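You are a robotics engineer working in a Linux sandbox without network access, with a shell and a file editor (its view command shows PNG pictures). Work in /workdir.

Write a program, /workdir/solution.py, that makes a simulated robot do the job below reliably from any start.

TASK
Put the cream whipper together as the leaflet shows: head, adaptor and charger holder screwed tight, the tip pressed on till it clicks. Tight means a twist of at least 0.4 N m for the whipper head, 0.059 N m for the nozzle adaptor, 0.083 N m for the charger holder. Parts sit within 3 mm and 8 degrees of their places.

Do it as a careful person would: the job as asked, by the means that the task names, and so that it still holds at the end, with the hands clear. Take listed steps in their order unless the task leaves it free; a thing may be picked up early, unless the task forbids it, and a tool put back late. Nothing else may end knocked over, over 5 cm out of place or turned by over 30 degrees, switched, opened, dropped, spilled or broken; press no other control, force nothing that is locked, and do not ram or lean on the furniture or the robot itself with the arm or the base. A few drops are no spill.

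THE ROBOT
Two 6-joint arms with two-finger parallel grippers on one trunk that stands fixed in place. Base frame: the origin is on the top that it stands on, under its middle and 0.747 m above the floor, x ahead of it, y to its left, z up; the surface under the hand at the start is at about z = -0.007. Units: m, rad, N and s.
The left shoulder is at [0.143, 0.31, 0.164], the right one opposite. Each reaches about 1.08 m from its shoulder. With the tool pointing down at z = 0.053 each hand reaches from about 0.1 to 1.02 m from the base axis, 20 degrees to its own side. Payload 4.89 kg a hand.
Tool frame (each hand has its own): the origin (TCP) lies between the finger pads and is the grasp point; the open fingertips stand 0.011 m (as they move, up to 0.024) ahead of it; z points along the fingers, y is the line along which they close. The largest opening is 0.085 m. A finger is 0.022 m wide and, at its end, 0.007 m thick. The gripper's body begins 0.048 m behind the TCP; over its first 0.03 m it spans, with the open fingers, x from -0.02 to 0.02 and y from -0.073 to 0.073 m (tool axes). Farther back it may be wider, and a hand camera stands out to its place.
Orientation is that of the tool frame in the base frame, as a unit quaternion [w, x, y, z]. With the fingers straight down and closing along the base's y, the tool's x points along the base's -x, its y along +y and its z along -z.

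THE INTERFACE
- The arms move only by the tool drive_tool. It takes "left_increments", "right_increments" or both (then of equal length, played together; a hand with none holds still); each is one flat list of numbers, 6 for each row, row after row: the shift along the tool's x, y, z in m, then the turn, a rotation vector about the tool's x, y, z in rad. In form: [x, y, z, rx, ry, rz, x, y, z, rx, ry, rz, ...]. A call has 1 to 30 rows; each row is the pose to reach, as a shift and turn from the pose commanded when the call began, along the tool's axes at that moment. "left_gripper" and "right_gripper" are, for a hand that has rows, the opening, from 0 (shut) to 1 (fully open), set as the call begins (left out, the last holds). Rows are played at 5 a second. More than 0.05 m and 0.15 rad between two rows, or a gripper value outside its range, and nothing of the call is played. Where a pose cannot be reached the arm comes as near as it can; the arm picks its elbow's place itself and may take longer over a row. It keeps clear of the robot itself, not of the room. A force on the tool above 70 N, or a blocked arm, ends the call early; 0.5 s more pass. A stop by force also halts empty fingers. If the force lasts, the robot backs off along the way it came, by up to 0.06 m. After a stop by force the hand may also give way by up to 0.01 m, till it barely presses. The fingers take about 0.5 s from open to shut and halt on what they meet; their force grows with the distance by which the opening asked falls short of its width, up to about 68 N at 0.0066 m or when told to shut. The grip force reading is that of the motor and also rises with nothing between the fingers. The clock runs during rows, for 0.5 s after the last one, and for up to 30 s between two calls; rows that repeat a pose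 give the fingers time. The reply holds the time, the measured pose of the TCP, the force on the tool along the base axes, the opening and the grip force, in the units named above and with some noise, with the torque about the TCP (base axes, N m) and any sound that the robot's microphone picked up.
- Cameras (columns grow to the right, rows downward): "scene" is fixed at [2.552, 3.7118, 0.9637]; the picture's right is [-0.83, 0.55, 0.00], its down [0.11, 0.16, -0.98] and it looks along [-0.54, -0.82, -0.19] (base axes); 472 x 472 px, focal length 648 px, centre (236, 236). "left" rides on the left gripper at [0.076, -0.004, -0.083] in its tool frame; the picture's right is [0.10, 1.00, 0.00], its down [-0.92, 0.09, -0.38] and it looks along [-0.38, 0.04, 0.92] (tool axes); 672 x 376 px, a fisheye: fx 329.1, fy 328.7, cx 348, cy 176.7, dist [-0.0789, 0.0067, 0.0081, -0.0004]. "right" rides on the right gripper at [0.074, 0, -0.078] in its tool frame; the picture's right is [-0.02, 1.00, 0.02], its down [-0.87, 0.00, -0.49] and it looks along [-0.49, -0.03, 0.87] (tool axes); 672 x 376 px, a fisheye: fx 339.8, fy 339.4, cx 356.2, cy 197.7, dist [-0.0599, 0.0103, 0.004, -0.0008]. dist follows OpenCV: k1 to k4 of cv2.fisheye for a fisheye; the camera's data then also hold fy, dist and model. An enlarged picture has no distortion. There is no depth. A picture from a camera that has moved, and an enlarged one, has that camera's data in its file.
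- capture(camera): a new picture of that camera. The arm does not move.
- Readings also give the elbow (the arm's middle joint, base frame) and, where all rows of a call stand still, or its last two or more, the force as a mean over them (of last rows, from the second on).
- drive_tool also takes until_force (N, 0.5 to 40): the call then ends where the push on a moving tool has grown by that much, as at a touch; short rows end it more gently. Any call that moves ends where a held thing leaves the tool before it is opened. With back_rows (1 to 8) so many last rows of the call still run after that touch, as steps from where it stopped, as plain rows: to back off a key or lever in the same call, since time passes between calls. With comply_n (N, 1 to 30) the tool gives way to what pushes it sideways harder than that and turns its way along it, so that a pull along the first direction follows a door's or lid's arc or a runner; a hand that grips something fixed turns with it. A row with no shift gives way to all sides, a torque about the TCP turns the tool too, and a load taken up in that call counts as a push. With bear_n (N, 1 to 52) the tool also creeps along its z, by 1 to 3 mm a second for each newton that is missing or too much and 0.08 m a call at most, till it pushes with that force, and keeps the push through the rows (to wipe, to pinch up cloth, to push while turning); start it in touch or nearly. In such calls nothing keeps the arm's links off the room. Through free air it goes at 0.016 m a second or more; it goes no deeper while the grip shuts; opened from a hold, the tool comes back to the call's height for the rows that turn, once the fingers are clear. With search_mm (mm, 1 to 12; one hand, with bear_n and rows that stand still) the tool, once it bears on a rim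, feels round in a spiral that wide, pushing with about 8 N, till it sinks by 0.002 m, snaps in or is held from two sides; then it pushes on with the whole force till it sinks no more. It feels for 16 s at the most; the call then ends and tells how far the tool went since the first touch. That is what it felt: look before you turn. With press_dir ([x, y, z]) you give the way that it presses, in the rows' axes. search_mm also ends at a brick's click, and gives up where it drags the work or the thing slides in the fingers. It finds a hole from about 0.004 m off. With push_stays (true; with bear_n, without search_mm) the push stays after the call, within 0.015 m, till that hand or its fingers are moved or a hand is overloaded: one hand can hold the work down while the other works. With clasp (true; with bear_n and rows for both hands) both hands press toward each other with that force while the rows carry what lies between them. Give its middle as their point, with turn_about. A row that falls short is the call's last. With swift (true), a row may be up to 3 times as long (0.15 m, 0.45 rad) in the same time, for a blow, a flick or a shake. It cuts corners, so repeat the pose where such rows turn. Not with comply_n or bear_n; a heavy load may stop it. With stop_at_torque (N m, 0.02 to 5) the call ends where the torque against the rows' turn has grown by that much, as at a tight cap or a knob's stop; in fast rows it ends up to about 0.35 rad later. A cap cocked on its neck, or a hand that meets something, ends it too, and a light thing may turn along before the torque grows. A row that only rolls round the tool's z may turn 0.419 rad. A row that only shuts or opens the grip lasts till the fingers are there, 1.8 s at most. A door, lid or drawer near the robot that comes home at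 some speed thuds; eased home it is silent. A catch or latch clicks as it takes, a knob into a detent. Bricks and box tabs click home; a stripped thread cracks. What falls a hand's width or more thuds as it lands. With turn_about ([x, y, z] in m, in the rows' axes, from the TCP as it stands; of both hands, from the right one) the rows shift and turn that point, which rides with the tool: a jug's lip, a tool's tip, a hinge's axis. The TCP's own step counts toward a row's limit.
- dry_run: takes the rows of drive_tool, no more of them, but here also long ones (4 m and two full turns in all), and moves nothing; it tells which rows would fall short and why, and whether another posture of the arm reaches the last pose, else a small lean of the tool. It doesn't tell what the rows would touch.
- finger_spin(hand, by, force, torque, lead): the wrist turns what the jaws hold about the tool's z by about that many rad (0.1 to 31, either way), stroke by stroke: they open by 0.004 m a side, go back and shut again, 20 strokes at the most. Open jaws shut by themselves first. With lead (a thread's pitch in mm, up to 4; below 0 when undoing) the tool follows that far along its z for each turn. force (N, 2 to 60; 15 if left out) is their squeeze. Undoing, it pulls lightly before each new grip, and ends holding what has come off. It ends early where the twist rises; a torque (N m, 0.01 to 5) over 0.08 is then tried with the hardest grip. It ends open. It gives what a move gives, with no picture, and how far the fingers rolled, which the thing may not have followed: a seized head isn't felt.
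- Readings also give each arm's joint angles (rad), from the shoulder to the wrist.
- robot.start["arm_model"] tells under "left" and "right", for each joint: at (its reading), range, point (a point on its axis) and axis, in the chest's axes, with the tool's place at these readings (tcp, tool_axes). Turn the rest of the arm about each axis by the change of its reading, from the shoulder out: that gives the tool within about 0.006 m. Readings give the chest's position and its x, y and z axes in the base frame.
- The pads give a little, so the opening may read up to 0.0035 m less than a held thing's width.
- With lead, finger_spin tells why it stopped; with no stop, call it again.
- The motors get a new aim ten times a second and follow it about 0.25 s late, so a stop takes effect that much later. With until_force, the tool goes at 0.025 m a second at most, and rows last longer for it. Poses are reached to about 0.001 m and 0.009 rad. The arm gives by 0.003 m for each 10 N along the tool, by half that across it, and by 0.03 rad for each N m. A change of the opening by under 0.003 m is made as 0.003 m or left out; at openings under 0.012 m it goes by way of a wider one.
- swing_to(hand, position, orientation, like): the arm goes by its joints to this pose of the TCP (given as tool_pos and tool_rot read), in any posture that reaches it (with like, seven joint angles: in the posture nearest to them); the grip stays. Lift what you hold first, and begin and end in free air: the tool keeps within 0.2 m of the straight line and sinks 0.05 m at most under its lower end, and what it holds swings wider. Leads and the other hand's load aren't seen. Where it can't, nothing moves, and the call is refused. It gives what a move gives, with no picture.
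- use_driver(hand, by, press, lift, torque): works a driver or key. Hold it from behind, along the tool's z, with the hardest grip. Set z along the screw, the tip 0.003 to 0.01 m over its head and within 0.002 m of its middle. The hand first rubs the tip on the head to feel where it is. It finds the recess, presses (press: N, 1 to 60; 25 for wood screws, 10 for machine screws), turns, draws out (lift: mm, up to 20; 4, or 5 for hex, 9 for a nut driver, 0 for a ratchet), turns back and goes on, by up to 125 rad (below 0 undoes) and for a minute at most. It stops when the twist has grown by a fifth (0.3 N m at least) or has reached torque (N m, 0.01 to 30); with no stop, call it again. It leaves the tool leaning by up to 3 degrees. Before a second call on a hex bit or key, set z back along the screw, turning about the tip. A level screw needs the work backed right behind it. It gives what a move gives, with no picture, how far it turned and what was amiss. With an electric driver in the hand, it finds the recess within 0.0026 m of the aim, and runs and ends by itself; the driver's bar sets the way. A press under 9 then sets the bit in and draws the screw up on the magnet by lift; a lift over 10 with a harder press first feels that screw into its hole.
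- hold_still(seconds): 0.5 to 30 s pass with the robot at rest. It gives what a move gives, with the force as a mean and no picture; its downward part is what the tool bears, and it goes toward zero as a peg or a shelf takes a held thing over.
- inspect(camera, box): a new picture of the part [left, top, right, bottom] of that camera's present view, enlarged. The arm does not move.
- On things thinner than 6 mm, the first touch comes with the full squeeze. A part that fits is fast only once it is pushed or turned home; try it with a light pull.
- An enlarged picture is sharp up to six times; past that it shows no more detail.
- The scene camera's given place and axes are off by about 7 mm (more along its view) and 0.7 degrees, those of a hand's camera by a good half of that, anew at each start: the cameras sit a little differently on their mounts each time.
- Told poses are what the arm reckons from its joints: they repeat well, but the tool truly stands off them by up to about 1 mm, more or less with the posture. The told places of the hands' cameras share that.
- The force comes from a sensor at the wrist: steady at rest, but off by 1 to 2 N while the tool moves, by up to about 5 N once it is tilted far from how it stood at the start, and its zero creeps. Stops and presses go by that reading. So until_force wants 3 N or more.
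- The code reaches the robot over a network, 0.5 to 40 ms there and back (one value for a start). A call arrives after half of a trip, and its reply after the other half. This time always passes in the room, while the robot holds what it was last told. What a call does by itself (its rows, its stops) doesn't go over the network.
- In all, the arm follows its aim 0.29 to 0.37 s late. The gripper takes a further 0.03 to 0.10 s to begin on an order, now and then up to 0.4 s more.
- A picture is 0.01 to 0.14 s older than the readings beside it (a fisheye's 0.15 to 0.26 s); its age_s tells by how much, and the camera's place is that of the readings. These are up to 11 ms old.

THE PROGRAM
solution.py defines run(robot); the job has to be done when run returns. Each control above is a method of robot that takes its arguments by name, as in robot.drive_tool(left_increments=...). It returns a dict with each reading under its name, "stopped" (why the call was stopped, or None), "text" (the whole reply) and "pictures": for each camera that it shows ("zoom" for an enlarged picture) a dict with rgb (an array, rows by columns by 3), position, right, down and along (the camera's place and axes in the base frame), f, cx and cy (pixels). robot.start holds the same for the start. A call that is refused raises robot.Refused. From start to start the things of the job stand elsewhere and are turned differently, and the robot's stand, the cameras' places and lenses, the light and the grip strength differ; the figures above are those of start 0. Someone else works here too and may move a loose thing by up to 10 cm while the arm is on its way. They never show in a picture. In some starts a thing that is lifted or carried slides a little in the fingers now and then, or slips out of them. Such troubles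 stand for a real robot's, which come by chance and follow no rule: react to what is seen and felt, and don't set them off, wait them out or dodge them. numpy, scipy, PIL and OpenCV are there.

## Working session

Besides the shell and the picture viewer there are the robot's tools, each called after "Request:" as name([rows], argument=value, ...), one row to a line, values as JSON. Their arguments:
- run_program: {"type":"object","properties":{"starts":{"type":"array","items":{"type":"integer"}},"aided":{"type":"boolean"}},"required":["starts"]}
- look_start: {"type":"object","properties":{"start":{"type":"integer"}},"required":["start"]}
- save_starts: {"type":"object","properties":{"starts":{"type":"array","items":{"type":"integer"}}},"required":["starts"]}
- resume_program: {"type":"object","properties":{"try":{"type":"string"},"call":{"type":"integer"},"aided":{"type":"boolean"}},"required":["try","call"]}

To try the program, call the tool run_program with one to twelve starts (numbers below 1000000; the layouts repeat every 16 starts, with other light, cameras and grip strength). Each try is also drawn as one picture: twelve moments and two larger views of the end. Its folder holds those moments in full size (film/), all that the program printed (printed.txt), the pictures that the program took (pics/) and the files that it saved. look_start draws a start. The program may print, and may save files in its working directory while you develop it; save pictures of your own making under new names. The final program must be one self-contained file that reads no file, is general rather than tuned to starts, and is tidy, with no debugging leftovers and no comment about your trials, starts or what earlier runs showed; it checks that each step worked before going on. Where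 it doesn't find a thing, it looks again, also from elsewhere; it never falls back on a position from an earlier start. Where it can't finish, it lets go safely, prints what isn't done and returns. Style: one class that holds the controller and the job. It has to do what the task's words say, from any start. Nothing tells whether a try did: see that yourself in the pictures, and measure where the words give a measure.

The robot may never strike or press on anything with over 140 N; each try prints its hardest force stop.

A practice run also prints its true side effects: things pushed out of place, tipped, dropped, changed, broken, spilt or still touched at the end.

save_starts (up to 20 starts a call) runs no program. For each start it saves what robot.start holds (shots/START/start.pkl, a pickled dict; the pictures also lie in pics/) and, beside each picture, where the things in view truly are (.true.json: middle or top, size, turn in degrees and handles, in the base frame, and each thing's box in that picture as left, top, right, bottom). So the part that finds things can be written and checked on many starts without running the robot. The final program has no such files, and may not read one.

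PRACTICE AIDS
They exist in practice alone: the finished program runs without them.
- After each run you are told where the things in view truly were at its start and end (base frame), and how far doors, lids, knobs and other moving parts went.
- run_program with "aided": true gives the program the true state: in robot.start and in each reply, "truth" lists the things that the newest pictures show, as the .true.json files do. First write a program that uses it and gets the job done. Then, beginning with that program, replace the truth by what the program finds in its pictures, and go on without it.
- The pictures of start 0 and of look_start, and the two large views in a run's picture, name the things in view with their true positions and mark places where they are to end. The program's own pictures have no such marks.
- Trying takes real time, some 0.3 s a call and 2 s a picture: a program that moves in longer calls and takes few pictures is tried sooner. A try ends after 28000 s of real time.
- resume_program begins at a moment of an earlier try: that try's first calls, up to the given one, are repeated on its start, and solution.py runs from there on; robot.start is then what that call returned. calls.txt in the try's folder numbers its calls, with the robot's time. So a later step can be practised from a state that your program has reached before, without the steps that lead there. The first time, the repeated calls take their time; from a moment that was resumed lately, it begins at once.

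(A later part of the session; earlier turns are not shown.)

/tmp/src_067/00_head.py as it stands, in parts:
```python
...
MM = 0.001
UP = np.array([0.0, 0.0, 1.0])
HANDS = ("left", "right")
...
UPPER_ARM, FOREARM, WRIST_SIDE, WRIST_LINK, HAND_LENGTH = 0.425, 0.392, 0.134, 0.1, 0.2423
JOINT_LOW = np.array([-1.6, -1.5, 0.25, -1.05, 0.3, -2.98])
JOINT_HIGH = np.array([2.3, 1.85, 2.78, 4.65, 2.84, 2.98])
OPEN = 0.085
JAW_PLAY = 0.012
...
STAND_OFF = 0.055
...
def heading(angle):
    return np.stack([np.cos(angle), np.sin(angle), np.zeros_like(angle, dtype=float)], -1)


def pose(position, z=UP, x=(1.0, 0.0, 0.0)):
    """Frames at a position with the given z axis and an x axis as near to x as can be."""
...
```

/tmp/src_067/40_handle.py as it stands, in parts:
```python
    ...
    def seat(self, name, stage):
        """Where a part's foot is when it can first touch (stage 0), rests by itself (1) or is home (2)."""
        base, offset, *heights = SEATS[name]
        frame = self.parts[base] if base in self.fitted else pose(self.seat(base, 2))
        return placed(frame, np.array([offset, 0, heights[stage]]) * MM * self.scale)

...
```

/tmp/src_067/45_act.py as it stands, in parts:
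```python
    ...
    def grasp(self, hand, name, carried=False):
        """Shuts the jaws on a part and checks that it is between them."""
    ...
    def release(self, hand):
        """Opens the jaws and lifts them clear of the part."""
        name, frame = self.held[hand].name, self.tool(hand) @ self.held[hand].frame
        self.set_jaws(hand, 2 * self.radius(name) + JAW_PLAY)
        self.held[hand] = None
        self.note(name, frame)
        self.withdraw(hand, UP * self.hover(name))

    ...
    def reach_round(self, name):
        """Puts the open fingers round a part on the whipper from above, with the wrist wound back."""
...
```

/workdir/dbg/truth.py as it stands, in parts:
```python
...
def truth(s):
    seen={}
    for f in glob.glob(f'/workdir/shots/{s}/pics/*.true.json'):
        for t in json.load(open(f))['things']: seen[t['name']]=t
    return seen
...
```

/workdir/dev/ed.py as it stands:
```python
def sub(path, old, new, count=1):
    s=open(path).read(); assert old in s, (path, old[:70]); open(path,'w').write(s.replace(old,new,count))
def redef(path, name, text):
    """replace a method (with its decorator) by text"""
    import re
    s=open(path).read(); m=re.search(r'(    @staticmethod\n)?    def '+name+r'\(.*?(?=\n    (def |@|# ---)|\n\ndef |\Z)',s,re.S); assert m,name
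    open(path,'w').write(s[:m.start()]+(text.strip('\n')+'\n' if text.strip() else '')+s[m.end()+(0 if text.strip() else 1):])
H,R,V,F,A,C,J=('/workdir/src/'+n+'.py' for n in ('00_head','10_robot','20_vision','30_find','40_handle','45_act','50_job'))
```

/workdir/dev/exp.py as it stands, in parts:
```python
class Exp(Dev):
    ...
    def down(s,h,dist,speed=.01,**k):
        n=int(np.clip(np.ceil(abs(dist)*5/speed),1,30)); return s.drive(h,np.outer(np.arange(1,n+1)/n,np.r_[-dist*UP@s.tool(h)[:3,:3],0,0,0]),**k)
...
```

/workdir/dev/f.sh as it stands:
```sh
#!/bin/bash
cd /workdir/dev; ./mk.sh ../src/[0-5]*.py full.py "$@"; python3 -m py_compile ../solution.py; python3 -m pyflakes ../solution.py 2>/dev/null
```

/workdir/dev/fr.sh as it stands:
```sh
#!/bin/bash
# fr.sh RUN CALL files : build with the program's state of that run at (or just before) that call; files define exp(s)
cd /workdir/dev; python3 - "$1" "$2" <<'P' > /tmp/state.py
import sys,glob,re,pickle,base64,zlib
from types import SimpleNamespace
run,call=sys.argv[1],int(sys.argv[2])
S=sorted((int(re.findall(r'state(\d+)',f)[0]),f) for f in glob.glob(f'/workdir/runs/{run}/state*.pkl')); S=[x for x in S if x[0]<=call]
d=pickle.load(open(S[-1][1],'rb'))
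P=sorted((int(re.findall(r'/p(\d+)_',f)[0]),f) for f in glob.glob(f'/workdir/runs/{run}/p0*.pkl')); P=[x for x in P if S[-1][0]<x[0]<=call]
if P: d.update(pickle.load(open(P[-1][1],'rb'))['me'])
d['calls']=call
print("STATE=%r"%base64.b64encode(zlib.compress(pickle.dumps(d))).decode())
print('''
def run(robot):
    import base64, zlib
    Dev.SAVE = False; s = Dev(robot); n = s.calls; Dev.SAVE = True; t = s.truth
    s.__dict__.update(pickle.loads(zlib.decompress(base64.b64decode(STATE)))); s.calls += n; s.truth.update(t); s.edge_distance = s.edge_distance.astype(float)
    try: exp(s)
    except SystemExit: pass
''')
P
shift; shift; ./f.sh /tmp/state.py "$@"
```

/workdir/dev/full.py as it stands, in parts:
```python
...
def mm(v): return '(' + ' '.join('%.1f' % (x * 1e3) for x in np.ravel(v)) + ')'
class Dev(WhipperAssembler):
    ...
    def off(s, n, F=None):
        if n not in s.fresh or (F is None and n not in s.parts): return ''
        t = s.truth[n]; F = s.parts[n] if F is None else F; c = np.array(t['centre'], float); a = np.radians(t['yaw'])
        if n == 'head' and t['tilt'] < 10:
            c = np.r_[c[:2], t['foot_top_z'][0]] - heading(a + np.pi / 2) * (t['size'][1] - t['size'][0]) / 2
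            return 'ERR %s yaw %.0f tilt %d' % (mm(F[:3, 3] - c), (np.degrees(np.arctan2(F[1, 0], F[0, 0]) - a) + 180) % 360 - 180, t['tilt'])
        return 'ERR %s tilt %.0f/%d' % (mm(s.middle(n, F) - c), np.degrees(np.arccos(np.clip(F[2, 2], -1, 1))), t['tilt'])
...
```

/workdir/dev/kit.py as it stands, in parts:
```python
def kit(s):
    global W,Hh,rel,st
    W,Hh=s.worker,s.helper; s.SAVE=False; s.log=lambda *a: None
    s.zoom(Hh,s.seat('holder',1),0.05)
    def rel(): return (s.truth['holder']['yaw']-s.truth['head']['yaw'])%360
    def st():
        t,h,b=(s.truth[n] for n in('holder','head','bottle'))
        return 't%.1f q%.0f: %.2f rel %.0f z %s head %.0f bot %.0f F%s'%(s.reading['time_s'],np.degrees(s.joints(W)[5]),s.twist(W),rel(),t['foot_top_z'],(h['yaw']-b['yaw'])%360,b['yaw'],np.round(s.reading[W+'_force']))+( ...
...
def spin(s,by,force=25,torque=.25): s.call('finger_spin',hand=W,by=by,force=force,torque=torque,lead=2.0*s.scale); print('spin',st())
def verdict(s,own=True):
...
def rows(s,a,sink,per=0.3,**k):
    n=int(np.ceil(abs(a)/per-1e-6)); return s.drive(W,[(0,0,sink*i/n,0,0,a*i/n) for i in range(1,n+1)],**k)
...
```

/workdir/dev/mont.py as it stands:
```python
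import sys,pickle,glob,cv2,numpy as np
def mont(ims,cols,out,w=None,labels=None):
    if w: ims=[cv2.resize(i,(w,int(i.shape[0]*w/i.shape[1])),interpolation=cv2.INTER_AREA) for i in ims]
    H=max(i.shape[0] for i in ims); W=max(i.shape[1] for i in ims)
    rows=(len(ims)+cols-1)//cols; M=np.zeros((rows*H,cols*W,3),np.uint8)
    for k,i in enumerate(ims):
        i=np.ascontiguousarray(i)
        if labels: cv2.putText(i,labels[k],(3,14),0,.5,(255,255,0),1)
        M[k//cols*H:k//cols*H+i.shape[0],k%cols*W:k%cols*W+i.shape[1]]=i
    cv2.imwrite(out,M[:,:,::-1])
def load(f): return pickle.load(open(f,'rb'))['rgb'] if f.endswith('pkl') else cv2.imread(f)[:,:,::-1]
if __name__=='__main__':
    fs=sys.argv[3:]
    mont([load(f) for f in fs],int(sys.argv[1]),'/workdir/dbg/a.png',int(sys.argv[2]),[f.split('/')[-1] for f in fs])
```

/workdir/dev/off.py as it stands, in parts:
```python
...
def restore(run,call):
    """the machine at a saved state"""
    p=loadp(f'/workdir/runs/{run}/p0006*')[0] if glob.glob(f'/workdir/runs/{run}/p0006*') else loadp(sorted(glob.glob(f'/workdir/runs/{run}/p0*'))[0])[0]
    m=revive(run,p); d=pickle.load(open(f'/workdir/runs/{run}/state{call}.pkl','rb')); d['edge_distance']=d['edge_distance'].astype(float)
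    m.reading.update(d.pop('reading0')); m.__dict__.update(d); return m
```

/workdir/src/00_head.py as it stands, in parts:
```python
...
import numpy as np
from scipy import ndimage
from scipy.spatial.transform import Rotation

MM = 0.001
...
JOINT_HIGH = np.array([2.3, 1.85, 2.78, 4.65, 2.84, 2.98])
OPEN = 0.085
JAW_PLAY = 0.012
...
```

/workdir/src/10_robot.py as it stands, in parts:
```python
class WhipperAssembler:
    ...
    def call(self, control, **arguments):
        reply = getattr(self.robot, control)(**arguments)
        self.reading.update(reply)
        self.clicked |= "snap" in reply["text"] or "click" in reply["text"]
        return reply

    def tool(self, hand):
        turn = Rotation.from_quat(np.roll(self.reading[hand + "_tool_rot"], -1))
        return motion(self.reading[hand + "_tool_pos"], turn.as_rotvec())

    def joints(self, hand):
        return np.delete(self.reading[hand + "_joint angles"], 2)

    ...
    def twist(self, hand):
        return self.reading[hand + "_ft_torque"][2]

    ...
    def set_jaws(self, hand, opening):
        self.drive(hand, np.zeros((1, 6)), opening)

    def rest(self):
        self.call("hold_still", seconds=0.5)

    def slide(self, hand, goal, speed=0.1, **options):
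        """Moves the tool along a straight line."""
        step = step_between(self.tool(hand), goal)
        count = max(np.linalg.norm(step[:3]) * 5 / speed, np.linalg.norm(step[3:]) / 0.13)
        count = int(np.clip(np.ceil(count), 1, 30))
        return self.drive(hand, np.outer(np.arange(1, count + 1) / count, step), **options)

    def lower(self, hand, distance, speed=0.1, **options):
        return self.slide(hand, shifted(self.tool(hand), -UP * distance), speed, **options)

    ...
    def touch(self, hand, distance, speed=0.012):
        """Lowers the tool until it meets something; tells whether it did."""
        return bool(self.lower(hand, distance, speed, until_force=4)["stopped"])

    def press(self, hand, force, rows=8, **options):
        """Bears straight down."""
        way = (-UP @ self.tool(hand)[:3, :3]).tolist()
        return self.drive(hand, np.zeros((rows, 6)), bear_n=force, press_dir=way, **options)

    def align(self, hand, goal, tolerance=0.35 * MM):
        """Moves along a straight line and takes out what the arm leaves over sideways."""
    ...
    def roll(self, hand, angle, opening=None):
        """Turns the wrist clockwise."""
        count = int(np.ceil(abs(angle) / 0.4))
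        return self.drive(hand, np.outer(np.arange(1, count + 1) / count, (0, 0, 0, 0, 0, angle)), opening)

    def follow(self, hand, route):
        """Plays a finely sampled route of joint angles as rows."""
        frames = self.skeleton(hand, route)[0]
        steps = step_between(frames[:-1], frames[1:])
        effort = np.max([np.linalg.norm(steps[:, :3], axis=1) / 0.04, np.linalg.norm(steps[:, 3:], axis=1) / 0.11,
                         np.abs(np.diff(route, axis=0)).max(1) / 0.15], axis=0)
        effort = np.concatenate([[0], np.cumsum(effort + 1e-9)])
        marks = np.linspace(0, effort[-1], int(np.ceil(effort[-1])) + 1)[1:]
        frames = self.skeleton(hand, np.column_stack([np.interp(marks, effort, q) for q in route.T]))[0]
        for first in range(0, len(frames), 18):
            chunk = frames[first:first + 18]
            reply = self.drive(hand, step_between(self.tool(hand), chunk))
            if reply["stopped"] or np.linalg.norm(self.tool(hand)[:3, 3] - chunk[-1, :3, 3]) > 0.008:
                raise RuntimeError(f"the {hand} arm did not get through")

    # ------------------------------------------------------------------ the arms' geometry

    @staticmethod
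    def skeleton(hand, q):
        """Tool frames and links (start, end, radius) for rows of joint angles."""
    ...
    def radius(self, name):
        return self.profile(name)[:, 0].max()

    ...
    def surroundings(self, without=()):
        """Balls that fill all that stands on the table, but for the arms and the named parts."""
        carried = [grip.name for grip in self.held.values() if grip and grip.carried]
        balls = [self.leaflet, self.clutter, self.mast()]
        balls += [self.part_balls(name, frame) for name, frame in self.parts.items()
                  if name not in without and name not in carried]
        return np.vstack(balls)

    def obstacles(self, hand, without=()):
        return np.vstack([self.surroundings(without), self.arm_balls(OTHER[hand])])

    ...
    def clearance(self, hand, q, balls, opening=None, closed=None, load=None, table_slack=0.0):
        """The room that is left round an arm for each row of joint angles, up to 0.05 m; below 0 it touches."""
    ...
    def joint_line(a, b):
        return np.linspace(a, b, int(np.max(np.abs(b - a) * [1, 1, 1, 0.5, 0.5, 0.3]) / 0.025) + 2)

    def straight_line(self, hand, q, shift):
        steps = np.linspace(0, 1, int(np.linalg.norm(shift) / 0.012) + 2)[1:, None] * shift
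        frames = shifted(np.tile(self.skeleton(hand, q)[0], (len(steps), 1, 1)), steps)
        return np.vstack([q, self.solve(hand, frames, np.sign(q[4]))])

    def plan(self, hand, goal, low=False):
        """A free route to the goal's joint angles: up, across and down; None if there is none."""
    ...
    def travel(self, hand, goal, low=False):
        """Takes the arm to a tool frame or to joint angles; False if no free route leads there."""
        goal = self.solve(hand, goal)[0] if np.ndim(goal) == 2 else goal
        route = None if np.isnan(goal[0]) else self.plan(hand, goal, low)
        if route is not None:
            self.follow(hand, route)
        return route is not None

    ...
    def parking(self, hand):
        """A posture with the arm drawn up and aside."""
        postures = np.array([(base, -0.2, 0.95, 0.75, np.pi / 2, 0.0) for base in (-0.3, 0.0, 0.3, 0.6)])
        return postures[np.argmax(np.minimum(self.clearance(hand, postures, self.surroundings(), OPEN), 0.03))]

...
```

Request:
resume_program(try="067_start100", call=535, aided=true)

```text
start 100: the program ran to its end; ended at 1088 s after 57 calls; force stops 0; side effects: whipper bottle is still touched; whipper holder is still touched; picture: runs/077_start100/film.png
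truly, at the start (base frame, m): whipper bottle middle [0.486, 0.048, 0.059], turned -116.0 degrees; head gasket middle [0.139, -0.089, 0.003], turned 52.0 degrees; valve piston middle [0.223, -0.036, 0.009], turned -76.0 degrees; gas charger middle [0.336, 0.076, 0.029], turned 50.0 degrees; whipper head middle [0.286, 0.154, 0.018], turned -163.0 degrees; nozzle adaptor middle [0.14, -0.265, 0.008], turned -116.0 degrees; charger holder middle [0.429, 0.273, 0.01], turned 47.0 degrees; piping tip middle [0.364, 0.136, 0.006], turned 10.0 degrees; leaflet middle [0.668, 0.091, 0.128], turned -86.0 degrees; grey drying board middle [0.286, -0.143, 0.006], turned -37.0 degrees
truly, at the end (base frame, m): whipper bottle middle [0.485, 0.047, 0.059], turned -124.0 degrees; gas charger middle [0.478, 0.06, 0.165], turned 37.0 degrees; whipper head middle [0.475, 0.041, 0.128], turned 119.0 degrees; nozzle adaptor middle [0.493, 0.033, 0.154], turned -127.0 degrees; charger holder middle [0.478, 0.06, 0.176], turned -127.0 degrees; piping tip middle [0.364, 0.136, 0.006], turned 10.0 degrees; leaflet middle [0.668, 0.091, 0.128], turned -86.0 degrees; grey drying board middle [0.286, -0.143, 0.006], turned -37.0 degrees
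T3: pressed on, plain own strokes
172:0.00 169:0.01 165:0.00 162:0.00 159:-0.01 155:0.00 152:-0.02 148:0.06 146:0.14 143:0.07 139:0.11 136:0.18 133:0.14 130:-0.01 126:0.00 123:-0.01 119:0.06 116:0.19 114:0.29 113:0.30 114:0.26 115:0.16 115:0.27 114:0.37
t1087.8 q5: 0.37 rel 114 z [0.14, 0.212] head 243 bot -124 F[0. 0. 0.]
```

```bash
cd /workdir; cat > dev/k2.py <<'E'
def exp(s):
    print('T1: let go on rim, strokes with sink and torque stop'); kit(s); s.held[W].carried=False
    verdict(s)
E
dev/fr.sh 067_start100 535 kit.py k2.py
```

```text
(no output)
```

Request:
resume_program(try="067_start100", call=535, aided=true)

```text
start 100: the program ran to its end; ended at 1083 s after 76 calls; force stops 0; side effects: whipper bottle is still touched; whipper holder is still touched; picture: runs/078_start100/film.png
truly, at the start (base frame, m): whipper bottle middle [0.486, 0.048, 0.059], turned -116.0 degrees; head gasket middle [0.139, -0.089, 0.003], turned 52.0 degrees; valve piston middle [0.223, -0.036, 0.009], turned -76.0 degrees; gas charger middle [0.336, 0.076, 0.029], turned 50.0 degrees; whipper head middle [0.286, 0.154, 0.018], turned -163.0 degrees; nozzle adaptor middle [0.14, -0.265, 0.008], turned -116.0 degrees; charger holder middle [0.429, 0.273, 0.01], turned 47.0 degrees; piping tip middle [0.364, 0.136, 0.006], turned 10.0 degrees; leaflet middle [0.668, 0.091, 0.128], turned -86.0 degrees; grey drying board middle [0.286, -0.143, 0.006], turned -37.0 degrees
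truly, at the end (base frame, m): whipper bottle middle [0.485, 0.047, 0.06], turned -123.0 degrees; gas charger middle [0.477, 0.06, 0.166], turned 35.0 degrees; whipper head middle [0.475, 0.041, 0.129], turned 121.0 degrees; nozzle adaptor middle [0.493, 0.033, 0.154], turned -126.0 degrees; charger holder middle [0.477, 0.059, 0.176], turned 170.0 degrees; piping tip middle [0.364, 0.136, 0.006], turned 10.0 degrees; leaflet middle [0.668, 0.091, 0.128], turned -86.0 degrees; grey drying board middle [0.286, -0.143, 0.006], turned -37.0 degrees
T1: let go on rim, strokes with sink and torque stop
gripped t1003.3 q167: 0.00 rel 50 z [0.144, 0.215] head 244 bot -123 F[0. 0. 1.] 
188:0.00 185:0.00 182:-0.01 180:-0.02 177:-0.01 174:-0.01 171:0.00 168:0.00 165:0.00 162:0.00 160:-0.01 157:0.00 154:0.00 151:0.00 148:-0.01 145:0.01 142:0.02 140:0.00 137:0.00 134:-0.01 131:-0.01 128:0.00 125:0.00 122:-0.01 120:0.00 117:0.00 114:0.01 111:0.09 108:-0.01 105:-0.01 102:-0.01 100:0.00 97:-0.01 94:0.00 91:0.01 88:0.00 86:0.00 82:0.02 80:-0.04 77:-0.03 74:-0.02 71:0.01 68:-0.02 65:-0.01 62:0.00 60:0.01 57:0.01 54:0.02 52:0.05 49:-0.01
t1082.9 q-56: -0.01 rel 49 z [0.14, 0.212] head 244 bot -123 F[ 0.  0. -1.]
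```

```bash
cd /workdir
cat >> dev/kit.py <<'E'
def fast(s,top=35.7):
    if not s.held[W]: s.parts['holder']=pose(s.seat('holder',1))
    s.reach_round('holder'); print('   before grip',st(),s.truth['holder']['tilt']); s.grasp(W,'holder')
    for k in range(2 if top>35 else 1):
        for j in range(2): rows(s,2.6 if top>35 else 2.0,0.0008,0.4)
        s.set_jaws(W,.037)
        for j in range(2 if k==0 and top>35 else 1): s.roll(W,-2.6)
        s.set_jaws(W,0)
    out=[]
    for k in range(22):
        rows(s,0.11,0); out.append(s.twist(W))
        if out[-1]>.28: break
    print('   HARD' if out[-1]>.28 else '   SOFT',out,st())
def pick():
    q=open('/workdir/dev/queue').read().split(); open('/workdir/dev/queue','w').write(' '.join(q[1:])); print('variant',q[0]); return q[0]
E
cat > dev/k2.py <<'E'
def exp(s):
    v=pick(); kit(s); s.held[W].carried=False; w=2*s.radius('holder')
    if v=='wait': s.set_jaws(W,w+JAW_PLAY); s.call('hold_still',seconds=4)
    if v=='up1': s.lower(W,-0.0025); print(st())
    if v=='up8': s.lower(W,-0.009); print(st())
    if v=='up40': s.lower(W,-0.04); print(st())
    fast(s)
E
echo "wait up1 up8" > dev/queue; dev/fr.sh 067_start100 535 kit.py k2.py
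```

```text
(no output)
```

Request:
resume_program(try="067_start100", call=535, aided=true)

```text
start 100: the program ran to its end; ended at 1047 s after 49 calls; force stops 0; side effects: whipper bottle is still touched; whipper holder is still touched; picture: runs/079_start100/film.png
truly, at the start (base frame, m): whipper bottle middle [0.486, 0.048, 0.059], turned -116.0 degrees; head gasket middle [0.139, -0.089, 0.003], turned 52.0 degrees; valve piston middle [0.223, -0.036, 0.009], turned -76.0 degrees; gas charger middle [0.336, 0.076, 0.029], turned 50.0 degrees; whipper head middle [0.286, 0.154, 0.018], turned -163.0 degrees; nozzle adaptor middle [0.14, -0.265, 0.008], turned -116.0 degrees; charger holder middle [0.429, 0.273, 0.01], turned 47.0 degrees; piping tip middle [0.364, 0.136, 0.006], turned 10.0 degrees; leaflet middle [0.668, 0.091, 0.128], turned -86.0 degrees; grey drying board middle [0.286, -0.143, 0.006], turned -37.0 degrees
truly, at the end (base frame, m): whipper bottle middle [0.485, 0.047, 0.059], turned -123.0 degrees; gas charger middle [0.477, 0.061, 0.165], turned 35.0 degrees; whipper head middle [0.475, 0.042, 0.128], turned 121.0 degrees; nozzle adaptor middle [0.494, 0.034, 0.154], turned -126.0 degrees; charger holder middle [0.478, 0.061, 0.176], turned 158.0 degrees; piping tip middle [0.364, 0.136, 0.006], turned 10.0 degrees; leaflet middle [0.668, 0.091, 0.128], turned -86.0 degrees; grey drying board middle [0.286, -0.143, 0.006], turned -37.0 degrees
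variant wait
   before grip t1008.7 q167: -0.01 rel 50 z [0.144, 0.215] head 244 bot -123 F[0. 0. 1.]  0
   SOFT [0.0, 0.0, 0.0, -0.01, 0.0, 0.01, 0.0, -0.01, 0.0, 0.06, -0.01, 0.0, 0.0, 0.01, -0.05, -0.01, -0.01, 0.0, 0.02, -0.01, 0.0, -0.01] t1046.8 q-120: -0.01 rel 36 z [0.14, 0.212] head 244 bot -123 F[-2. -0.  0.]
```

Request:
resume_program(try="067_start100", call=535, aided=true)

```text
start 100: the program ran to its end; ended at 1032 s after 37 calls; force stops 0; side effects: whipper bottle is still touched; whipper holder is still touched; picture: runs/080_start100/film.png
truly, at the start (base frame, m): whipper bottle middle [0.486, 0.048, 0.059], turned -116.0 degrees; head gasket middle [0.139, -0.089, 0.003], turned 52.0 degrees; valve piston middle [0.223, -0.036, 0.009], turned -76.0 degrees; gas charger middle [0.336, 0.076, 0.029], turned 50.0 degrees; whipper head middle [0.286, 0.154, 0.018], turned -163.0 degrees; nozzle adaptor middle [0.14, -0.265, 0.008], turned -116.0 degrees; charger holder middle [0.429, 0.273, 0.01], turned 47.0 degrees; piping tip middle [0.364, 0.136, 0.006], turned 10.0 degrees; leaflet middle [0.668, 0.091, 0.128], turned -86.0 degrees; grey drying board middle [0.286, -0.143, 0.006], turned -37.0 degrees
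truly, at the end (base frame, m): whipper bottle middle [0.485, 0.047, 0.059], turned -124.0 degrees; gas charger middle [0.477, 0.06, 0.165], turned 33.0 degrees; whipper head middle [0.475, 0.041, 0.128], turned 119.0 degrees; nozzle adaptor middle [0.493, 0.033, 0.154], turned -128.0 degrees; charger holder middle [0.478, 0.06, 0.176], turned -128.0 degrees; piping tip middle [0.364, 0.136, 0.006], turned 10.0 degrees; leaflet middle [0.668, 0.091, 0.128], turned -86.0 degrees; grey drying board middle [0.286, -0.143, 0.006], turned -37.0 degrees
variant up1
t983.1 q-165: -0.19 rel 49 z [0.148, 0.22] head 244 bot -123 F[ 2. -1. -1.] 
   before grip t1002.9 q167: 0.00 rel 49 z [0.144, 0.215] head 244 bot -123 F[0. 0. 0.]  0
   HARD [0.0, -0.01, -0.01, 0.02, 0.09, 0.13, 0.17, 0.0, 0.03, 0.22, 0.26, 0.45] t1032.4 q-57: 0.45 rel 113 z [0.14, 0.212] head 243 bot -124 F[1. 2. 2.]
```

Request:
resume_program(try="067_start100", call=535, aided=true)

```text
start 100: the program ran to its end; ended at 1043 s after 48 calls; force stops 0; side effects: whipper bottle is still touched; whipper holder is still touched; picture: runs/081_start100/film.png
truly, at the start (base frame, m): whipper bottle middle [0.486, 0.048, 0.059], turned -116.0 degrees; head gasket middle [0.139, -0.089, 0.003], turned 52.0 degrees; valve piston middle [0.223, -0.036, 0.009], turned -76.0 degrees; gas charger middle [0.336, 0.076, 0.029], turned 50.0 degrees; whipper head middle [0.286, 0.154, 0.018], turned -163.0 degrees; nozzle adaptor middle [0.14, -0.265, 0.008], turned -116.0 degrees; charger holder middle [0.429, 0.273, 0.01], turned 47.0 degrees; piping tip middle [0.364, 0.136, 0.006], turned 10.0 degrees; leaflet middle [0.668, 0.091, 0.128], turned -86.0 degrees; grey drying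 board middle [0.286, -0.143, 0.006], turned -37.0 degrees
truly, at the end (base frame, m): whipper bottle middle [0.485, 0.047, 0.059], turned -123.0 degrees; gas charger middle [0.477, 0.06, 0.165], turned 30.0 degrees; whipper head middle [0.475, 0.041, 0.128], turned 121.0 degrees; nozzle adaptor middle [0.493, 0.033, 0.154], turned -126.0 degrees; charger holder middle [0.477, 0.06, 0.176], turned 138.0 degrees; piping tip middle [0.364, 0.136, 0.006], turned 10.0 degrees; leaflet middle [0.668, 0.091, 0.128], turned -86.0 degrees; grey drying board middle [0.286, -0.143, 0.006], turned -37.0 degrees
variant up8
t983.1 q-165: -0.23 rel 49 z [0.155, 0.227] head 244 bot -123 F[ 2. -0. -1.] 
   before grip t1004.0 q167: 0.00 rel 29 z [0.144, 0.215] head 244 bot -123 F[-0.  0.  1.]  0
   SOFT [0.01, -0.01, -0.01, -0.01, 0.0, 0.0, 0.03, 0.01, 0.0, -0.01, 0.0, 0.0, -0.01, -0.01, 0.01, 0.01, -0.02, -0.01, 0.0, -0.02, 0.02, 0.0] t1042.7 q-121: 0.00 rel 17 z [0.14, 0.212] head 244 bot -123 F[-0.  0. -0.]
```

```bash
cd /workdir
cat > dev/k2.py <<'E'
def where(s): t=s.truth['holder']; return '%s tool %s c %s tilt %d'%(st()[:110],mm(s.tool(W)[:3,3]),t['centre'],t['tilt'])
def exp(s):
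    v=pick(); kit(s); s.held[W].carried=False; w=2*s.radius('holder')
    s.press(W,10,search_mm=3); s.reach_round('holder'); s.grasp(W,'holder'); T=s.tool(W); print(where(s))
    s.lower(W,-0.006,0.005,until_force=6); print('lift',where(s))
    if s.truth['holder']['foot_top_z'][0]<0.147:
        for k in range(12):
            rows(s,-0.15,-0.0003); print('  undo',where(s))
            if s.truth['holder']['foot_top_z'][0]>0.146: break
        s.slide(W,pose(T[:3,3]+UP*.006,-UP,s.tool(W)[:3,0]),0.01,until_force=8); print('lift',where(s))
    for d in (0.0012,0.0018,0.0024):
        way=s.tool(W)[:3,int(v)]
        s.align(W,pose(T[:3,3]+UP*.006+way*d,-UP,s.tool(W)[:3,0])); print('aside',d,where(s))
        t=s.touch(W,0.0055,0.004); print('touch',t,where(s))
        if t: break
    s.release(W); print(where(s)); fast(s)
E
echo "0 1" > dev/queue; dev/fr.sh 067_start100 535 kit.py k2.py
```

```text
(no output)
```

Request:
resume_program(try="067_start100", call=535, aided=true)

```text
start 100: the program ran to its end; ended at 1087 s after 71 calls; force stops 0; side effects: whipper bottle is still touched; whipper holder is still touched; picture: runs/082_start100/film.png
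truly, at the start (base frame, m): whipper bottle middle [0.486, 0.048, 0.059], turned -116.0 degrees; head gasket middle [0.139, -0.089, 0.003], turned 52.0 degrees; valve piston middle [0.223, -0.036, 0.009], turned -76.0 degrees; gas charger middle [0.336, 0.076, 0.029], turned 50.0 degrees; whipper head middle [0.286, 0.154, 0.018], turned -163.0 degrees; nozzle adaptor middle [0.14, -0.265, 0.008], turned -116.0 degrees; charger holder middle [0.429, 0.273, 0.01], turned 47.0 degrees; piping tip middle [0.364, 0.136, 0.006], turned 10.0 degrees; leaflet middle [0.668, 0.091, 0.128], turned -86.0 degrees; grey drying board middle [0.286, -0.143, 0.006], turned -37.0 degrees
truly, at the end (base frame, m): whipper bottle middle [0.484, 0.047, 0.059], turned -123.0 degrees; gas charger middle [0.477, 0.061, 0.165], turned 42.0 degrees; whipper head middle [0.475, 0.042, 0.128], turned 121.0 degrees; nozzle adaptor middle [0.493, 0.034, 0.154], turned -126.0 degrees; charger holder middle [0.477, 0.061, 0.176], turned 159.0 degrees; piping tip middle [0.364, 0.136, 0.006], turned 10.0 degrees; leaflet middle [0.668, 0.091, 0.128], turned -86.0 degrees; grey drying board middle [0.286, -0.143, 0.006], turned -37.0 degrees
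variant 0
t1026.2 q167: -0.01 rel 50 z [0.144, 0.216] head 244 bot -123 F[-0.  0.  1.]  tool (476.7 60.5 212.2) c [0.477, 0.06, 0.18] tilt 0
lift t1028.2 q167: -0.01 rel 50 z [0.149, 0.221] head 244 bot -123 F[0. 0. 0.]  tool (477.1 60.5 217.7) c [0.477, 0.06, 0.185] tilt 0
aside 0.0012 t1030.1 q167: -0.01 rel 50 z [0.15, 0.222] head 244 bot -123 F[ 0.  0. -0.]  tool (477.8 59.4 218.6) c [0.478, 0.059, 0.186] tilt 0
touch False t1032.1 q167: 0.00 rel 51 z [0.144, 0.216] head 244 bot -123 F[-1.  1. -1.]  tool (477.6 59.7 212.4) c [0.478, 0.06, 0.18] tilt 0
aside 0.0018 t1033.0 q167: -0.01 rel 51 z [0.15, 0.222] head 244 bot -123 F[-0.  0.  0.]  tool (478.2 59.3 218.9) c [0.479, 0.059, 0.186] tilt 0
touch False t1035.1 q167: -0.01 rel 51 z [0.146, 0.218] head 244 bot -123 F[-0.  1.  3.]  tool (478.3 59.4 214.8) c [0.479, 0.059, 0.182] tilt 0
aside 0.0024 t1039.0 q167: -0.01 rel 51 z [0.148, 0.22] head 244 bot -123 F[-0.  1. -0.]  tool (478.9 59.2 216.3) c [0.48, 0.059, 0.184] tilt 1
touch True t1040.8 q167: 0.00 rel 51 z [0.146, 0.218] head 244 bot -123 F[-1.  1.  1.] stopped in row 6 (left hand): the  tool (478.6 58.6 214.8) c [0.479, 0.059, 0.182] tilt 1
t1043.1 q167: -0.02 rel 51 z [0.144, 0.216] head 244 bot -123 F[ 0.  0. -0.]  tool (479.5 58.7 265.1) c [0.477, 0.06, 0.18] tilt 0
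   before grip t1048.9 q167: -0.01 rel 51 z [0.144, 0.216] head 244 bot -123 F[0. 0. 1.]  0
   SOFT [0.0, -0.02, -0.01, -0.01, 0.01, 0.01, -0.01, -0.02, 0.0, 0.01, 0.0, -0.01, 0.0, -0.02, 0.04, 0.0, -0.01, -0.02, 0.0, 0.02, -0.02, -0.02] t1087.0 q-121: -0.02 rel 38 z [0.14, 0.212] head 244 bot -123 F[-1. -0.  0.]
```

```bash
cd /workdir; cat >> dev/kit.py <<'E'
def where(s): t=s.truth['holder']; return '%s tool %s c %s tilt %d'%(st()[:110],mm(s.tool(W)[:3,3]),t['centre'],t['tilt'])
def rim(s,T,d,ang):
    s.align(W,pose(T[:3,3]+UP*.008,-UP,s.tool(W)[:3,0]),MM)
    s.align(W,pose(T[:3,3]+UP*.008+heading(np.float64(ang))*d,-UP,s.tool(W)[:3,0]))
    t=s.touch(W,0.011,0.006); print('touch',t,where(s)); s.release(W); print(where(s))
E
cat > dev/k2.py <<'E'
def exp(s):
    v=pick(); kit(s); s.held[W].carried=False; w=2*s.radius('holder')
    if v=='persist':
        s.reach_round('holder'); s.grasp(W,'holder'); s.lower(W,-0.008); s.rest(); s.touch(W,.012); print(where(s)); fast(s)
    else:
        s.press(W,10,search_mm=3); s.reach_round('holder'); T=s.tool(W); s.grasp(W,'holder')
        spin(s,20); s.call('finger_spin',hand=W,by=-20,force=25,lead=-2.0*s.scale); print('   off',where(s)); s.set_jaws(W,0)
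        rim(s,T,0.003,2.0); fast(s)
E
echo "persist retry" > dev/queue; dev/fr.sh 067_start100 535 kit.py k2.py
```

```text
(no output)
```

Request:
resume_program(try="067_start100", call=535, aided=true)

```text
start 100: the program ran to its end; ended at 1053 s after 56 calls; force stops 0; side effects: whipper bottle is still touched; whipper holder is still touched; picture: runs/083_start100/film.png
truly, at the start (base frame, m): whipper bottle middle [0.486, 0.048, 0.059], turned -116.0 degrees; head gasket middle [0.139, -0.089, 0.003], turned 52.0 degrees; valve piston middle [0.223, -0.036, 0.009], turned -76.0 degrees; gas charger middle [0.336, 0.076, 0.029], turned 50.0 degrees; whipper head middle [0.286, 0.154, 0.018], turned -163.0 degrees; nozzle adaptor middle [0.14, -0.265, 0.008], turned -116.0 degrees; charger holder middle [0.429, 0.273, 0.01], turned 47.0 degrees; piping tip middle [0.364, 0.136, 0.006], turned 10.0 degrees; leaflet middle [0.668, 0.091, 0.128], turned -86.0 degrees; grey drying board middle [0.286, -0.143, 0.006], turned -37.0 degrees
truly, at the end (base frame, m): whipper bottle middle [0.485, 0.047, 0.06], turned -123.0 degrees; gas charger middle [0.477, 0.06, 0.166], turned 35.0 degrees; whipper head middle [0.475, 0.041, 0.129], turned 121.0 degrees; nozzle adaptor middle [0.493, 0.033, 0.154], turned -126.0 degrees; charger holder middle [0.477, 0.06, 0.176], turned 158.0 degrees; piping tip middle [0.364, 0.136, 0.006], turned 10.0 degrees; leaflet middle [0.668, 0.091, 0.128], turned -86.0 degrees; grey drying board middle [0.286, -0.143, 0.006], turned -37.0 degrees
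variant persist
t1006.9 q167: -0.01 rel 50 z [0.144, 0.215] head 244 bot -123 F[ 0. -1.  1.] stopped in row 6 (left hand): the tool (477.5 59.9 213.4) c [0.477, 0.06, 0.18] tilt 0
   before grip t1014.0 q167: -0.01 rel 50 z [0.144, 0.215] head 244 bot -123 F[0. 0. 0.]  0
   SOFT [-0.01, -0.01, 0.01, 0.0, 0.0, 0.0, -0.02, 0.01, 0.0, 0.06, -0.01, 0.0, 0.0, 0.02, 0.06, 0.0, -0.01, 0.01, 0.0, -0.02, 0.0, -0.01] t1052.7 q-121: -0.01 rel 37 z [0.14, 0.212] head 244 bot -123 F[ 0.  0. -2.]
```

Request:
resume_program(try="067_start100", call=535, aided=true)

```text
start 100: the program crashed; ended at 1117 s after 36 calls; force stops 0; side effects: whipper bottle is still touched; whipper holder is still touched; picture: runs/084_start100/film.png
truly, at the start (base frame, m): whipper bottle middle [0.486, 0.048, 0.059], turned -116.0 degrees; head gasket middle [0.139, -0.089, 0.003], turned 52.0 degrees; valve piston middle [0.223, -0.036, 0.009], turned -76.0 degrees; gas charger middle [0.336, 0.076, 0.029], turned 50.0 degrees; whipper head middle [0.286, 0.154, 0.018], turned -163.0 degrees; nozzle adaptor middle [0.14, -0.265, 0.008], turned -116.0 degrees; charger holder middle [0.429, 0.273, 0.01], turned 47.0 degrees; piping tip middle [0.364, 0.136, 0.006], turned 10.0 degrees; leaflet middle [0.668, 0.091, 0.128], turned -86.0 degrees; grey drying board middle [0.286, -0.143, 0.006], turned -37.0 degrees
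truly, at the end (base frame, m): whipper bottle middle [0.483, 0.048, 0.06], turned -123.0 degrees; gas charger middle [0.481, 0.031, 0.167], turned -170.0 degrees; whipper head middle [0.494, 0.047, 0.13], turned -92.0 degrees; nozzle adaptor middle [0.482, 0.063, 0.156], turned 21.0 degrees; charger holder middle [0.481, 0.031, 0.178], turned 39.0 degrees; piping tip middle [0.364, 0.136, 0.006], turned 10.0 degrees; leaflet middle [0.668, 0.091, 0.128], turned -86.0 degrees; grey drying board middle [0.286, -0.143, 0.006], turned -37.0 degrees
variant retry
spin t1067.9 q-72: -0.01 rel 120 z [0.14, 0.212] head 244 bot -123 F[0. 0. 0.] fingers rolled: 10.978 strokes: 5 stopped: the twist at the wrist rose to the torque asked for
   off t1098.3 q95: -0.01 rel 131 z [0.142, 0.214] head 31 bot -123 F[0. 1. 0.] fingers rolled: -3.857 strokes: 3 sto tool (487.4 53.5 209.6) c [0.48, 0.031, 0.178] tilt 1
touch False t1103.5 q95: -0.01 rel 131 z [0.142, 0.214] head 31 bot -123 F[0. 0. 1.]  tool (476.3 62.9 209.6) c [0.481, 0.031, 0.178] tilt 1
t1106.2 q95: -0.03 rel 131 z [0.142, 0.214] head 31 bot -123 F[0. 0. 0.]  tool (476.4 62.6 259.4) c [0.481, 0.031, 0.178] tilt 1
Traceback (most recent call last):
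  File "solution.py", line 1894, in run
    try: exp(s)
         ~~~^^^
  File "solution.py", line 1976, in exp
    rim(s,T,0.003,2.0); fast(s)
                        ~~~~^^^
  File "solution.py", line 1951, in fast
    s.reach_round('holder'); print('   before grip',st(),s.truth['holder']['tilt']); s.grasp(W,'holder')
    ~~~~~~~~~~~~~^^^^^^^^^^
  File "solution.py", line 1550, in reach_round
    raise RuntimeError(f"the fingers met something above the {name}")
RuntimeError: the fingers met something above the holder
```

```bash
cd /workdir
cd dev; cat > /tmp/t.py <<'E'
from off import *
for run,c in (('067_start96',131),('067_start103',133),('067_start105',135),('067_start107',217)):
    m=restore(run,c); h=m.helper
    hold=m.skeleton(h,m.hold)[0][0]; goal=m.straight_line(h,m.hold,-hold[:3,2]*STAND_OFF)[-1]
    balls=m.obstacles(h)
    t=time.time(); r=m.clearance(h,[m.joints(h),goal],balls); t1=time.time()-t
    t=time.time(); m.clearance(h,np.linspace(m.joints(h),goal,100),balls); t2=time.time()-t
    print(run,h,m.joints(h),goal,r,len(balls),'%.3f %.3f'%(t1,t2),m.walls,m.site)
    t=time.time(); p=m.plan(h,goal); print('  plan',p is not None,time.time()-t)
    for hh in HANDS: print('  park',hh,m.parking(hh),m.clearance(hh,m.parking(hh),m.surroundings(),OPEN))
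E
python3 - < /tmp/t.py
```

```text
067_start96 right [ 0.599 -0.199  0.949  0.749  1.571  0.   ] [ 1.423   0.3924  2.6906  1.5122 -2.3655 -0.    ] [0.05  0.015] 1042 0.002 0.013 [(array([ 0.6449, -0.7643,  0.    ]), np.float64(0.5042746052995759))] [ 0.205  -0.035  -0.0066]
  plan False 0.06999039649963379
  park left [-0.3    -0.2     0.95    0.75    1.5708  0.    ] [0.05]
  park right [ 0.6    -0.2     0.95    0.75    1.5708  0.    ] [0.05]
067_start103 left [ 0.609 -0.194  0.944  0.747  1.58   0.007] [ 1.2306  0.356   2.7346  1.5197 -2.1731 -0.    ] [0.0365 0.015 ] 1075 0.001 0.012 [(array([0.6764, 0.7365, 0.    ]), np.float64(0.47806192869923864))] [ 0.24    0.035  -0.0011]
  plan False 0.06776618957519531
  park left [ 0.6    -0.2     0.95    0.75    1.5708  0.    ] [0.0352]
  park right [-0.3    -0.2     0.95    0.75    1.5708  0.    ] [0.05]
067_start105 left [ 0.749 -0.382  2.206  1.822  1.576 -2.391] [-0.5019  0.3751  2.651   1.4553  0.816  -0.    ] [ 0.05   -0.0004] 1083 0.001 0.017 [(array([0.8562, 0.5167, 0.    ]), np.float64(0.5416056213727221))] [ 0.205   0.105  -0.0019]
  plan False 0.003862619400024414
  park left [ 0.     -0.2     0.95    0.75    1.5708  0.    ] [0.0431]
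  park right [-0.3    -0.2     0.95    0.75    1.5708  0.    ] [0.05]
067_start107 left [ 0.754 -0.12   2.014  1.899  1.569  1.794] [ 1.0352  0.3527  2.7635  1.5454 -1.9777 -0.    ] [0.05  0.012] 928 0.001 0.011 [(array([0.7086, 0.7056, 0.    ]), np.float64(0.5107928053145748))] [ 0.275  0.035 -0.001]
  plan False 0.08473849296569824
  park left [ 0.6    -0.2     0.95    0.75    1.5708  0.    ] [0.05]
  park right [-0.3    -0.2     0.95    0.75    1.5708  0.    ] [0.05]
```

```bash
cd /workdir/dev; cp -r ../src /tmp/src_084; python3 - <<'E'
exec(open('ed.py').read())
sub(H,"from scipy import ndimage\n","from scipy import ndimage\nfrom scipy.sparse.csgraph import dijkstra\n")
redef(R,'plan','''
    @staticmethod
    def trackable(q):
        """Whether the arm keeps to a route of joint angles when it is given the tool's poses."""
        lift, elbow, wrist, bend = q.T[1:5]
        out = UPPER_ARM * np.sin(lift) + FOREARM * np.sin(lift + elbow) + WRIST_LINK * np.cos(lift + elbow - wrist)
        change = np.abs(q[-1] - q[0])
        return out.min() >= min(0.09, out[0]) and (np.abs(bend).min() > 0.15 or change[4] > 0.4 * change.max())

    def waypoints(self, a, b, count):
        """Postures scattered round the way from a to b, some near it and some far off."""
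        spread = np.linspace(0.3, 2, count)[:, None] * [0.5, 0.4, 0.5, 0.3, 0.4, 0.6]
        offsets = self.random.normal(size=(count, 6)) * spread
        offsets[:, 3] += offsets[:, 1] + offsets[:, 2]
        q = a + (b - a) * np.clip(self.random.uniform(-0.3, 1.3, (count, 6)), 0, 1) + offsets
        unflipped = np.where(np.arange(6) == 4, np.abs(q), q)
        return q[np.all((unflipped > JOINT_LOW) & (unflipped < JOINT_HIGH), 1)]

    def shortest_way(self, starts, goals, between, passable):
        """The indices of a start and a goal, and the shortest passable route from one to the other; or None."""
        nodes = np.vstack([starts, goals, between])
        costs = np.linalg.norm((nodes[:, None] - nodes) * JOINT_WEIGHT, axis=2) + 0.2
        first, ends = np.arange(len(starts)), np.arange(len(goals)) + len(starts)
        costs[first] += costs[0, first, None]
        costs[:, ends] += costs[ends[0], ends]
        for _ in range(600):
            totals, previous, _ = dijkstra(costs, indices=first, min_only=True, return_predecessors=True)
            path = [ends[np.argmin(totals[ends])]]
            if np.isinf(totals[path[0]]):
                break
            while previous[path[0]] >= 0:
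                path.insert(0, previous[path[0]])
            lines = {(a, b): self.joint_line(nodes[a], nodes[b]) for a, b in zip(path, path[1:])}
            blocked = [edge for edge, line in lines.items() if not passable(line)]
            if not blocked:
                return path[0], path[-1] - len(starts), np.vstack(list(lines.values()))
            costs[tuple(np.transpose(blocked))] = np.inf
        return None

    def plan(self, hand, start, goal, balls, low=False):
        """A free route between two postures: up, across and down; None if there is none."""
        load = self.load(hand)
        heights = self.skeleton(hand, [start, goal])[0][:, 2, 3]
        room = self.clearance(hand, [start, goal], balls, load=load)
        if room[1] < 0:
            return None

        def legs(end):
            lowest = heights.min() if low else max(heights.min(), self.table + 0.17)
            found = {}
            for rise in lowest - heights[end] + np.array([0, 0.05, 0.1, 0.16, 0.24, 0.34]):
                line = self.straight_line(hand, (start, goal)[end], UP * max(rise, 0))
                free = self.clearance(hand, line, balls, load=load) >= min(room[end], 0.004) - 0.001
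                count = max(np.argmin(np.append(free, False)), 1)
                found.setdefault(count, line[:count])
            return list(found.values())

        def passable(line):
            if not self.trackable(line) or self.clearance(hand, line[::5], balls, load=load).min() < min(room[0], 0) - MM:
                return False
            gap = self.clearance(hand, line, balls, load=load)
            ramp = np.arange(len(gap)) * 0.0005 - 0.002
            return np.all(gap >= np.minimum(wanted, np.minimum(gap[0] + ramp, gap[-1] + ramp[::-1])))

        ups, downs = legs(0), legs(1)
        for wanted, count in [(0.04, 30)] * (self.variety > 0) + [(0.02, 0), (0.008, 0), (0.02, 150), (0.008, 300)]:
            between = self.waypoints(ups[-1][-1], downs[-1][-1], count)
            between = between[self.clearance(hand, between, balls, load=load) > wanted]
            way = self.shortest_way([up[-1] for up in ups], [down[-1] for down in downs], between, passable)
            if way:
                return np.vstack([ups[way[0]], way[2], downs[way[1]][::-1]])
        return None
''')
sub(R,"self.plan(hand, goal, low)","self.plan(hand, self.joints(hand), goal, self.obstacles(hand), low)")
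sub(R,"np.abs(b - a) * [1, 1, 1, 0.5, 0.5, 0.3]","np.abs(b - a) * JOINT_WEIGHT")
sub(H,"OPEN = 0.085","JOINT_WEIGHT = np.array([1, 1, 1, 0.5, 0.5, 0.3])\nOPEN = 0.085")
sub(R,'''        frames = self.skeleton(hand, np.column_stack([np.interp(marks, effort, q) for q in route.T]))[0]
''','''        route = np.column_stack([np.interp(marks, effort, q) for q in route.T])
        route[:, 4] = np.copysign(np.maximum(np.abs(route[:, 4]), 0.025), route[:, 4])
        frames = self.skeleton(hand, route)[0]
''')
sub(R,'''                raise RuntimeError(f"the {hand} arm did not get through")
''','''                raise RuntimeError(f"the {hand} arm did not get through")
        if np.abs(self.joints(hand) - route[-1]).max() > 0.2:
            raise RuntimeError(f"the {hand} arm took another posture")
''')
E
cat > /tmp/t.py <<'E'
from off import *
for run,c in (('067_start96',131),('067_start103',133),('067_start105',135),('067_start107',217)):
    m=restore(run,c); h=m.helper
    hold=m.skeleton(h,m.hold)[0][0]; goal=m.straight_line(h,m.hold,-hold[:3,2]*STAND_OFF)[-1]
    balls=m.obstacles(h)
    for k in range(4):
        t=time.time(); p=m.plan(h,m.joints(h),goal,balls); print(run,'plan',p is not None,'%.1f'%(time.time()-t), p is not None and (np.abs(np.diff(p,axis=0)).sum(0).round(1), m.clearance(h,p,balls).min().round(3)))
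E
python3 - < /tmp/t.py
```

```text
067_start96 plan True 0.1 (array([0.8, 0.7, 1.7, 0.9, 3.9, 0.5]), np.float64(0.015))
067_start96 plan True 0.1 (array([0.8, 1.2, 1.7, 0.8, 3.9, 0.3]), np.float64(0.015))
067_start96 plan True 0.1 (array([0.8, 0.6, 1.7, 1.2, 3.9, 0.5]), np.float64(0.015))
067_start96 plan True 0.1 (array([0.8, 0.8, 1.7, 0.9, 3.9, 0.2]), np.float64(0.015))
067_start103 plan True 0.1 (array([0.6, 0.7, 1.8, 1. , 3.8, 0.5]), np.float64(0.015))
067_start103 plan True 0.1 (array([0.6, 1.2, 1.8, 0.8, 3.8, 0.3]), np.float64(0.015))
067_start103 plan True 0.1 (array([0.6, 0.8, 1.8, 1.3, 3.8, 0.2]), np.float64(0.015))
067_start103 plan True 0.1 (array([0.6, 0.9, 1.8, 0.9, 3.8, 0.2]), np.float64(0.015))
067_start105 plan False 0.0 False
067_start105 plan False 0.0 False
067_start105 plan False 0.0 False
067_start105 plan False 0.0 False
067_start107 plan True 0.2 (array([0.3, 0.6, 1.7, 1.6, 3.5, 1.8]), np.float64(0.004))
067_start107 plan True 0.2 (array([0.3, 0.6, 1.7, 1.6, 3.5, 1.8]), np.float64(0.004))
067_start107 plan True 0.2 (array([0.3, 0.6, 1.7, 1.6, 3.5, 1.8]), np.float64(0.004))
067_start107 plan True 0.2 (array([0.3, 0.6, 1.7, 1.6, 3.5, 1.8]), np.float64(0.004))
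```

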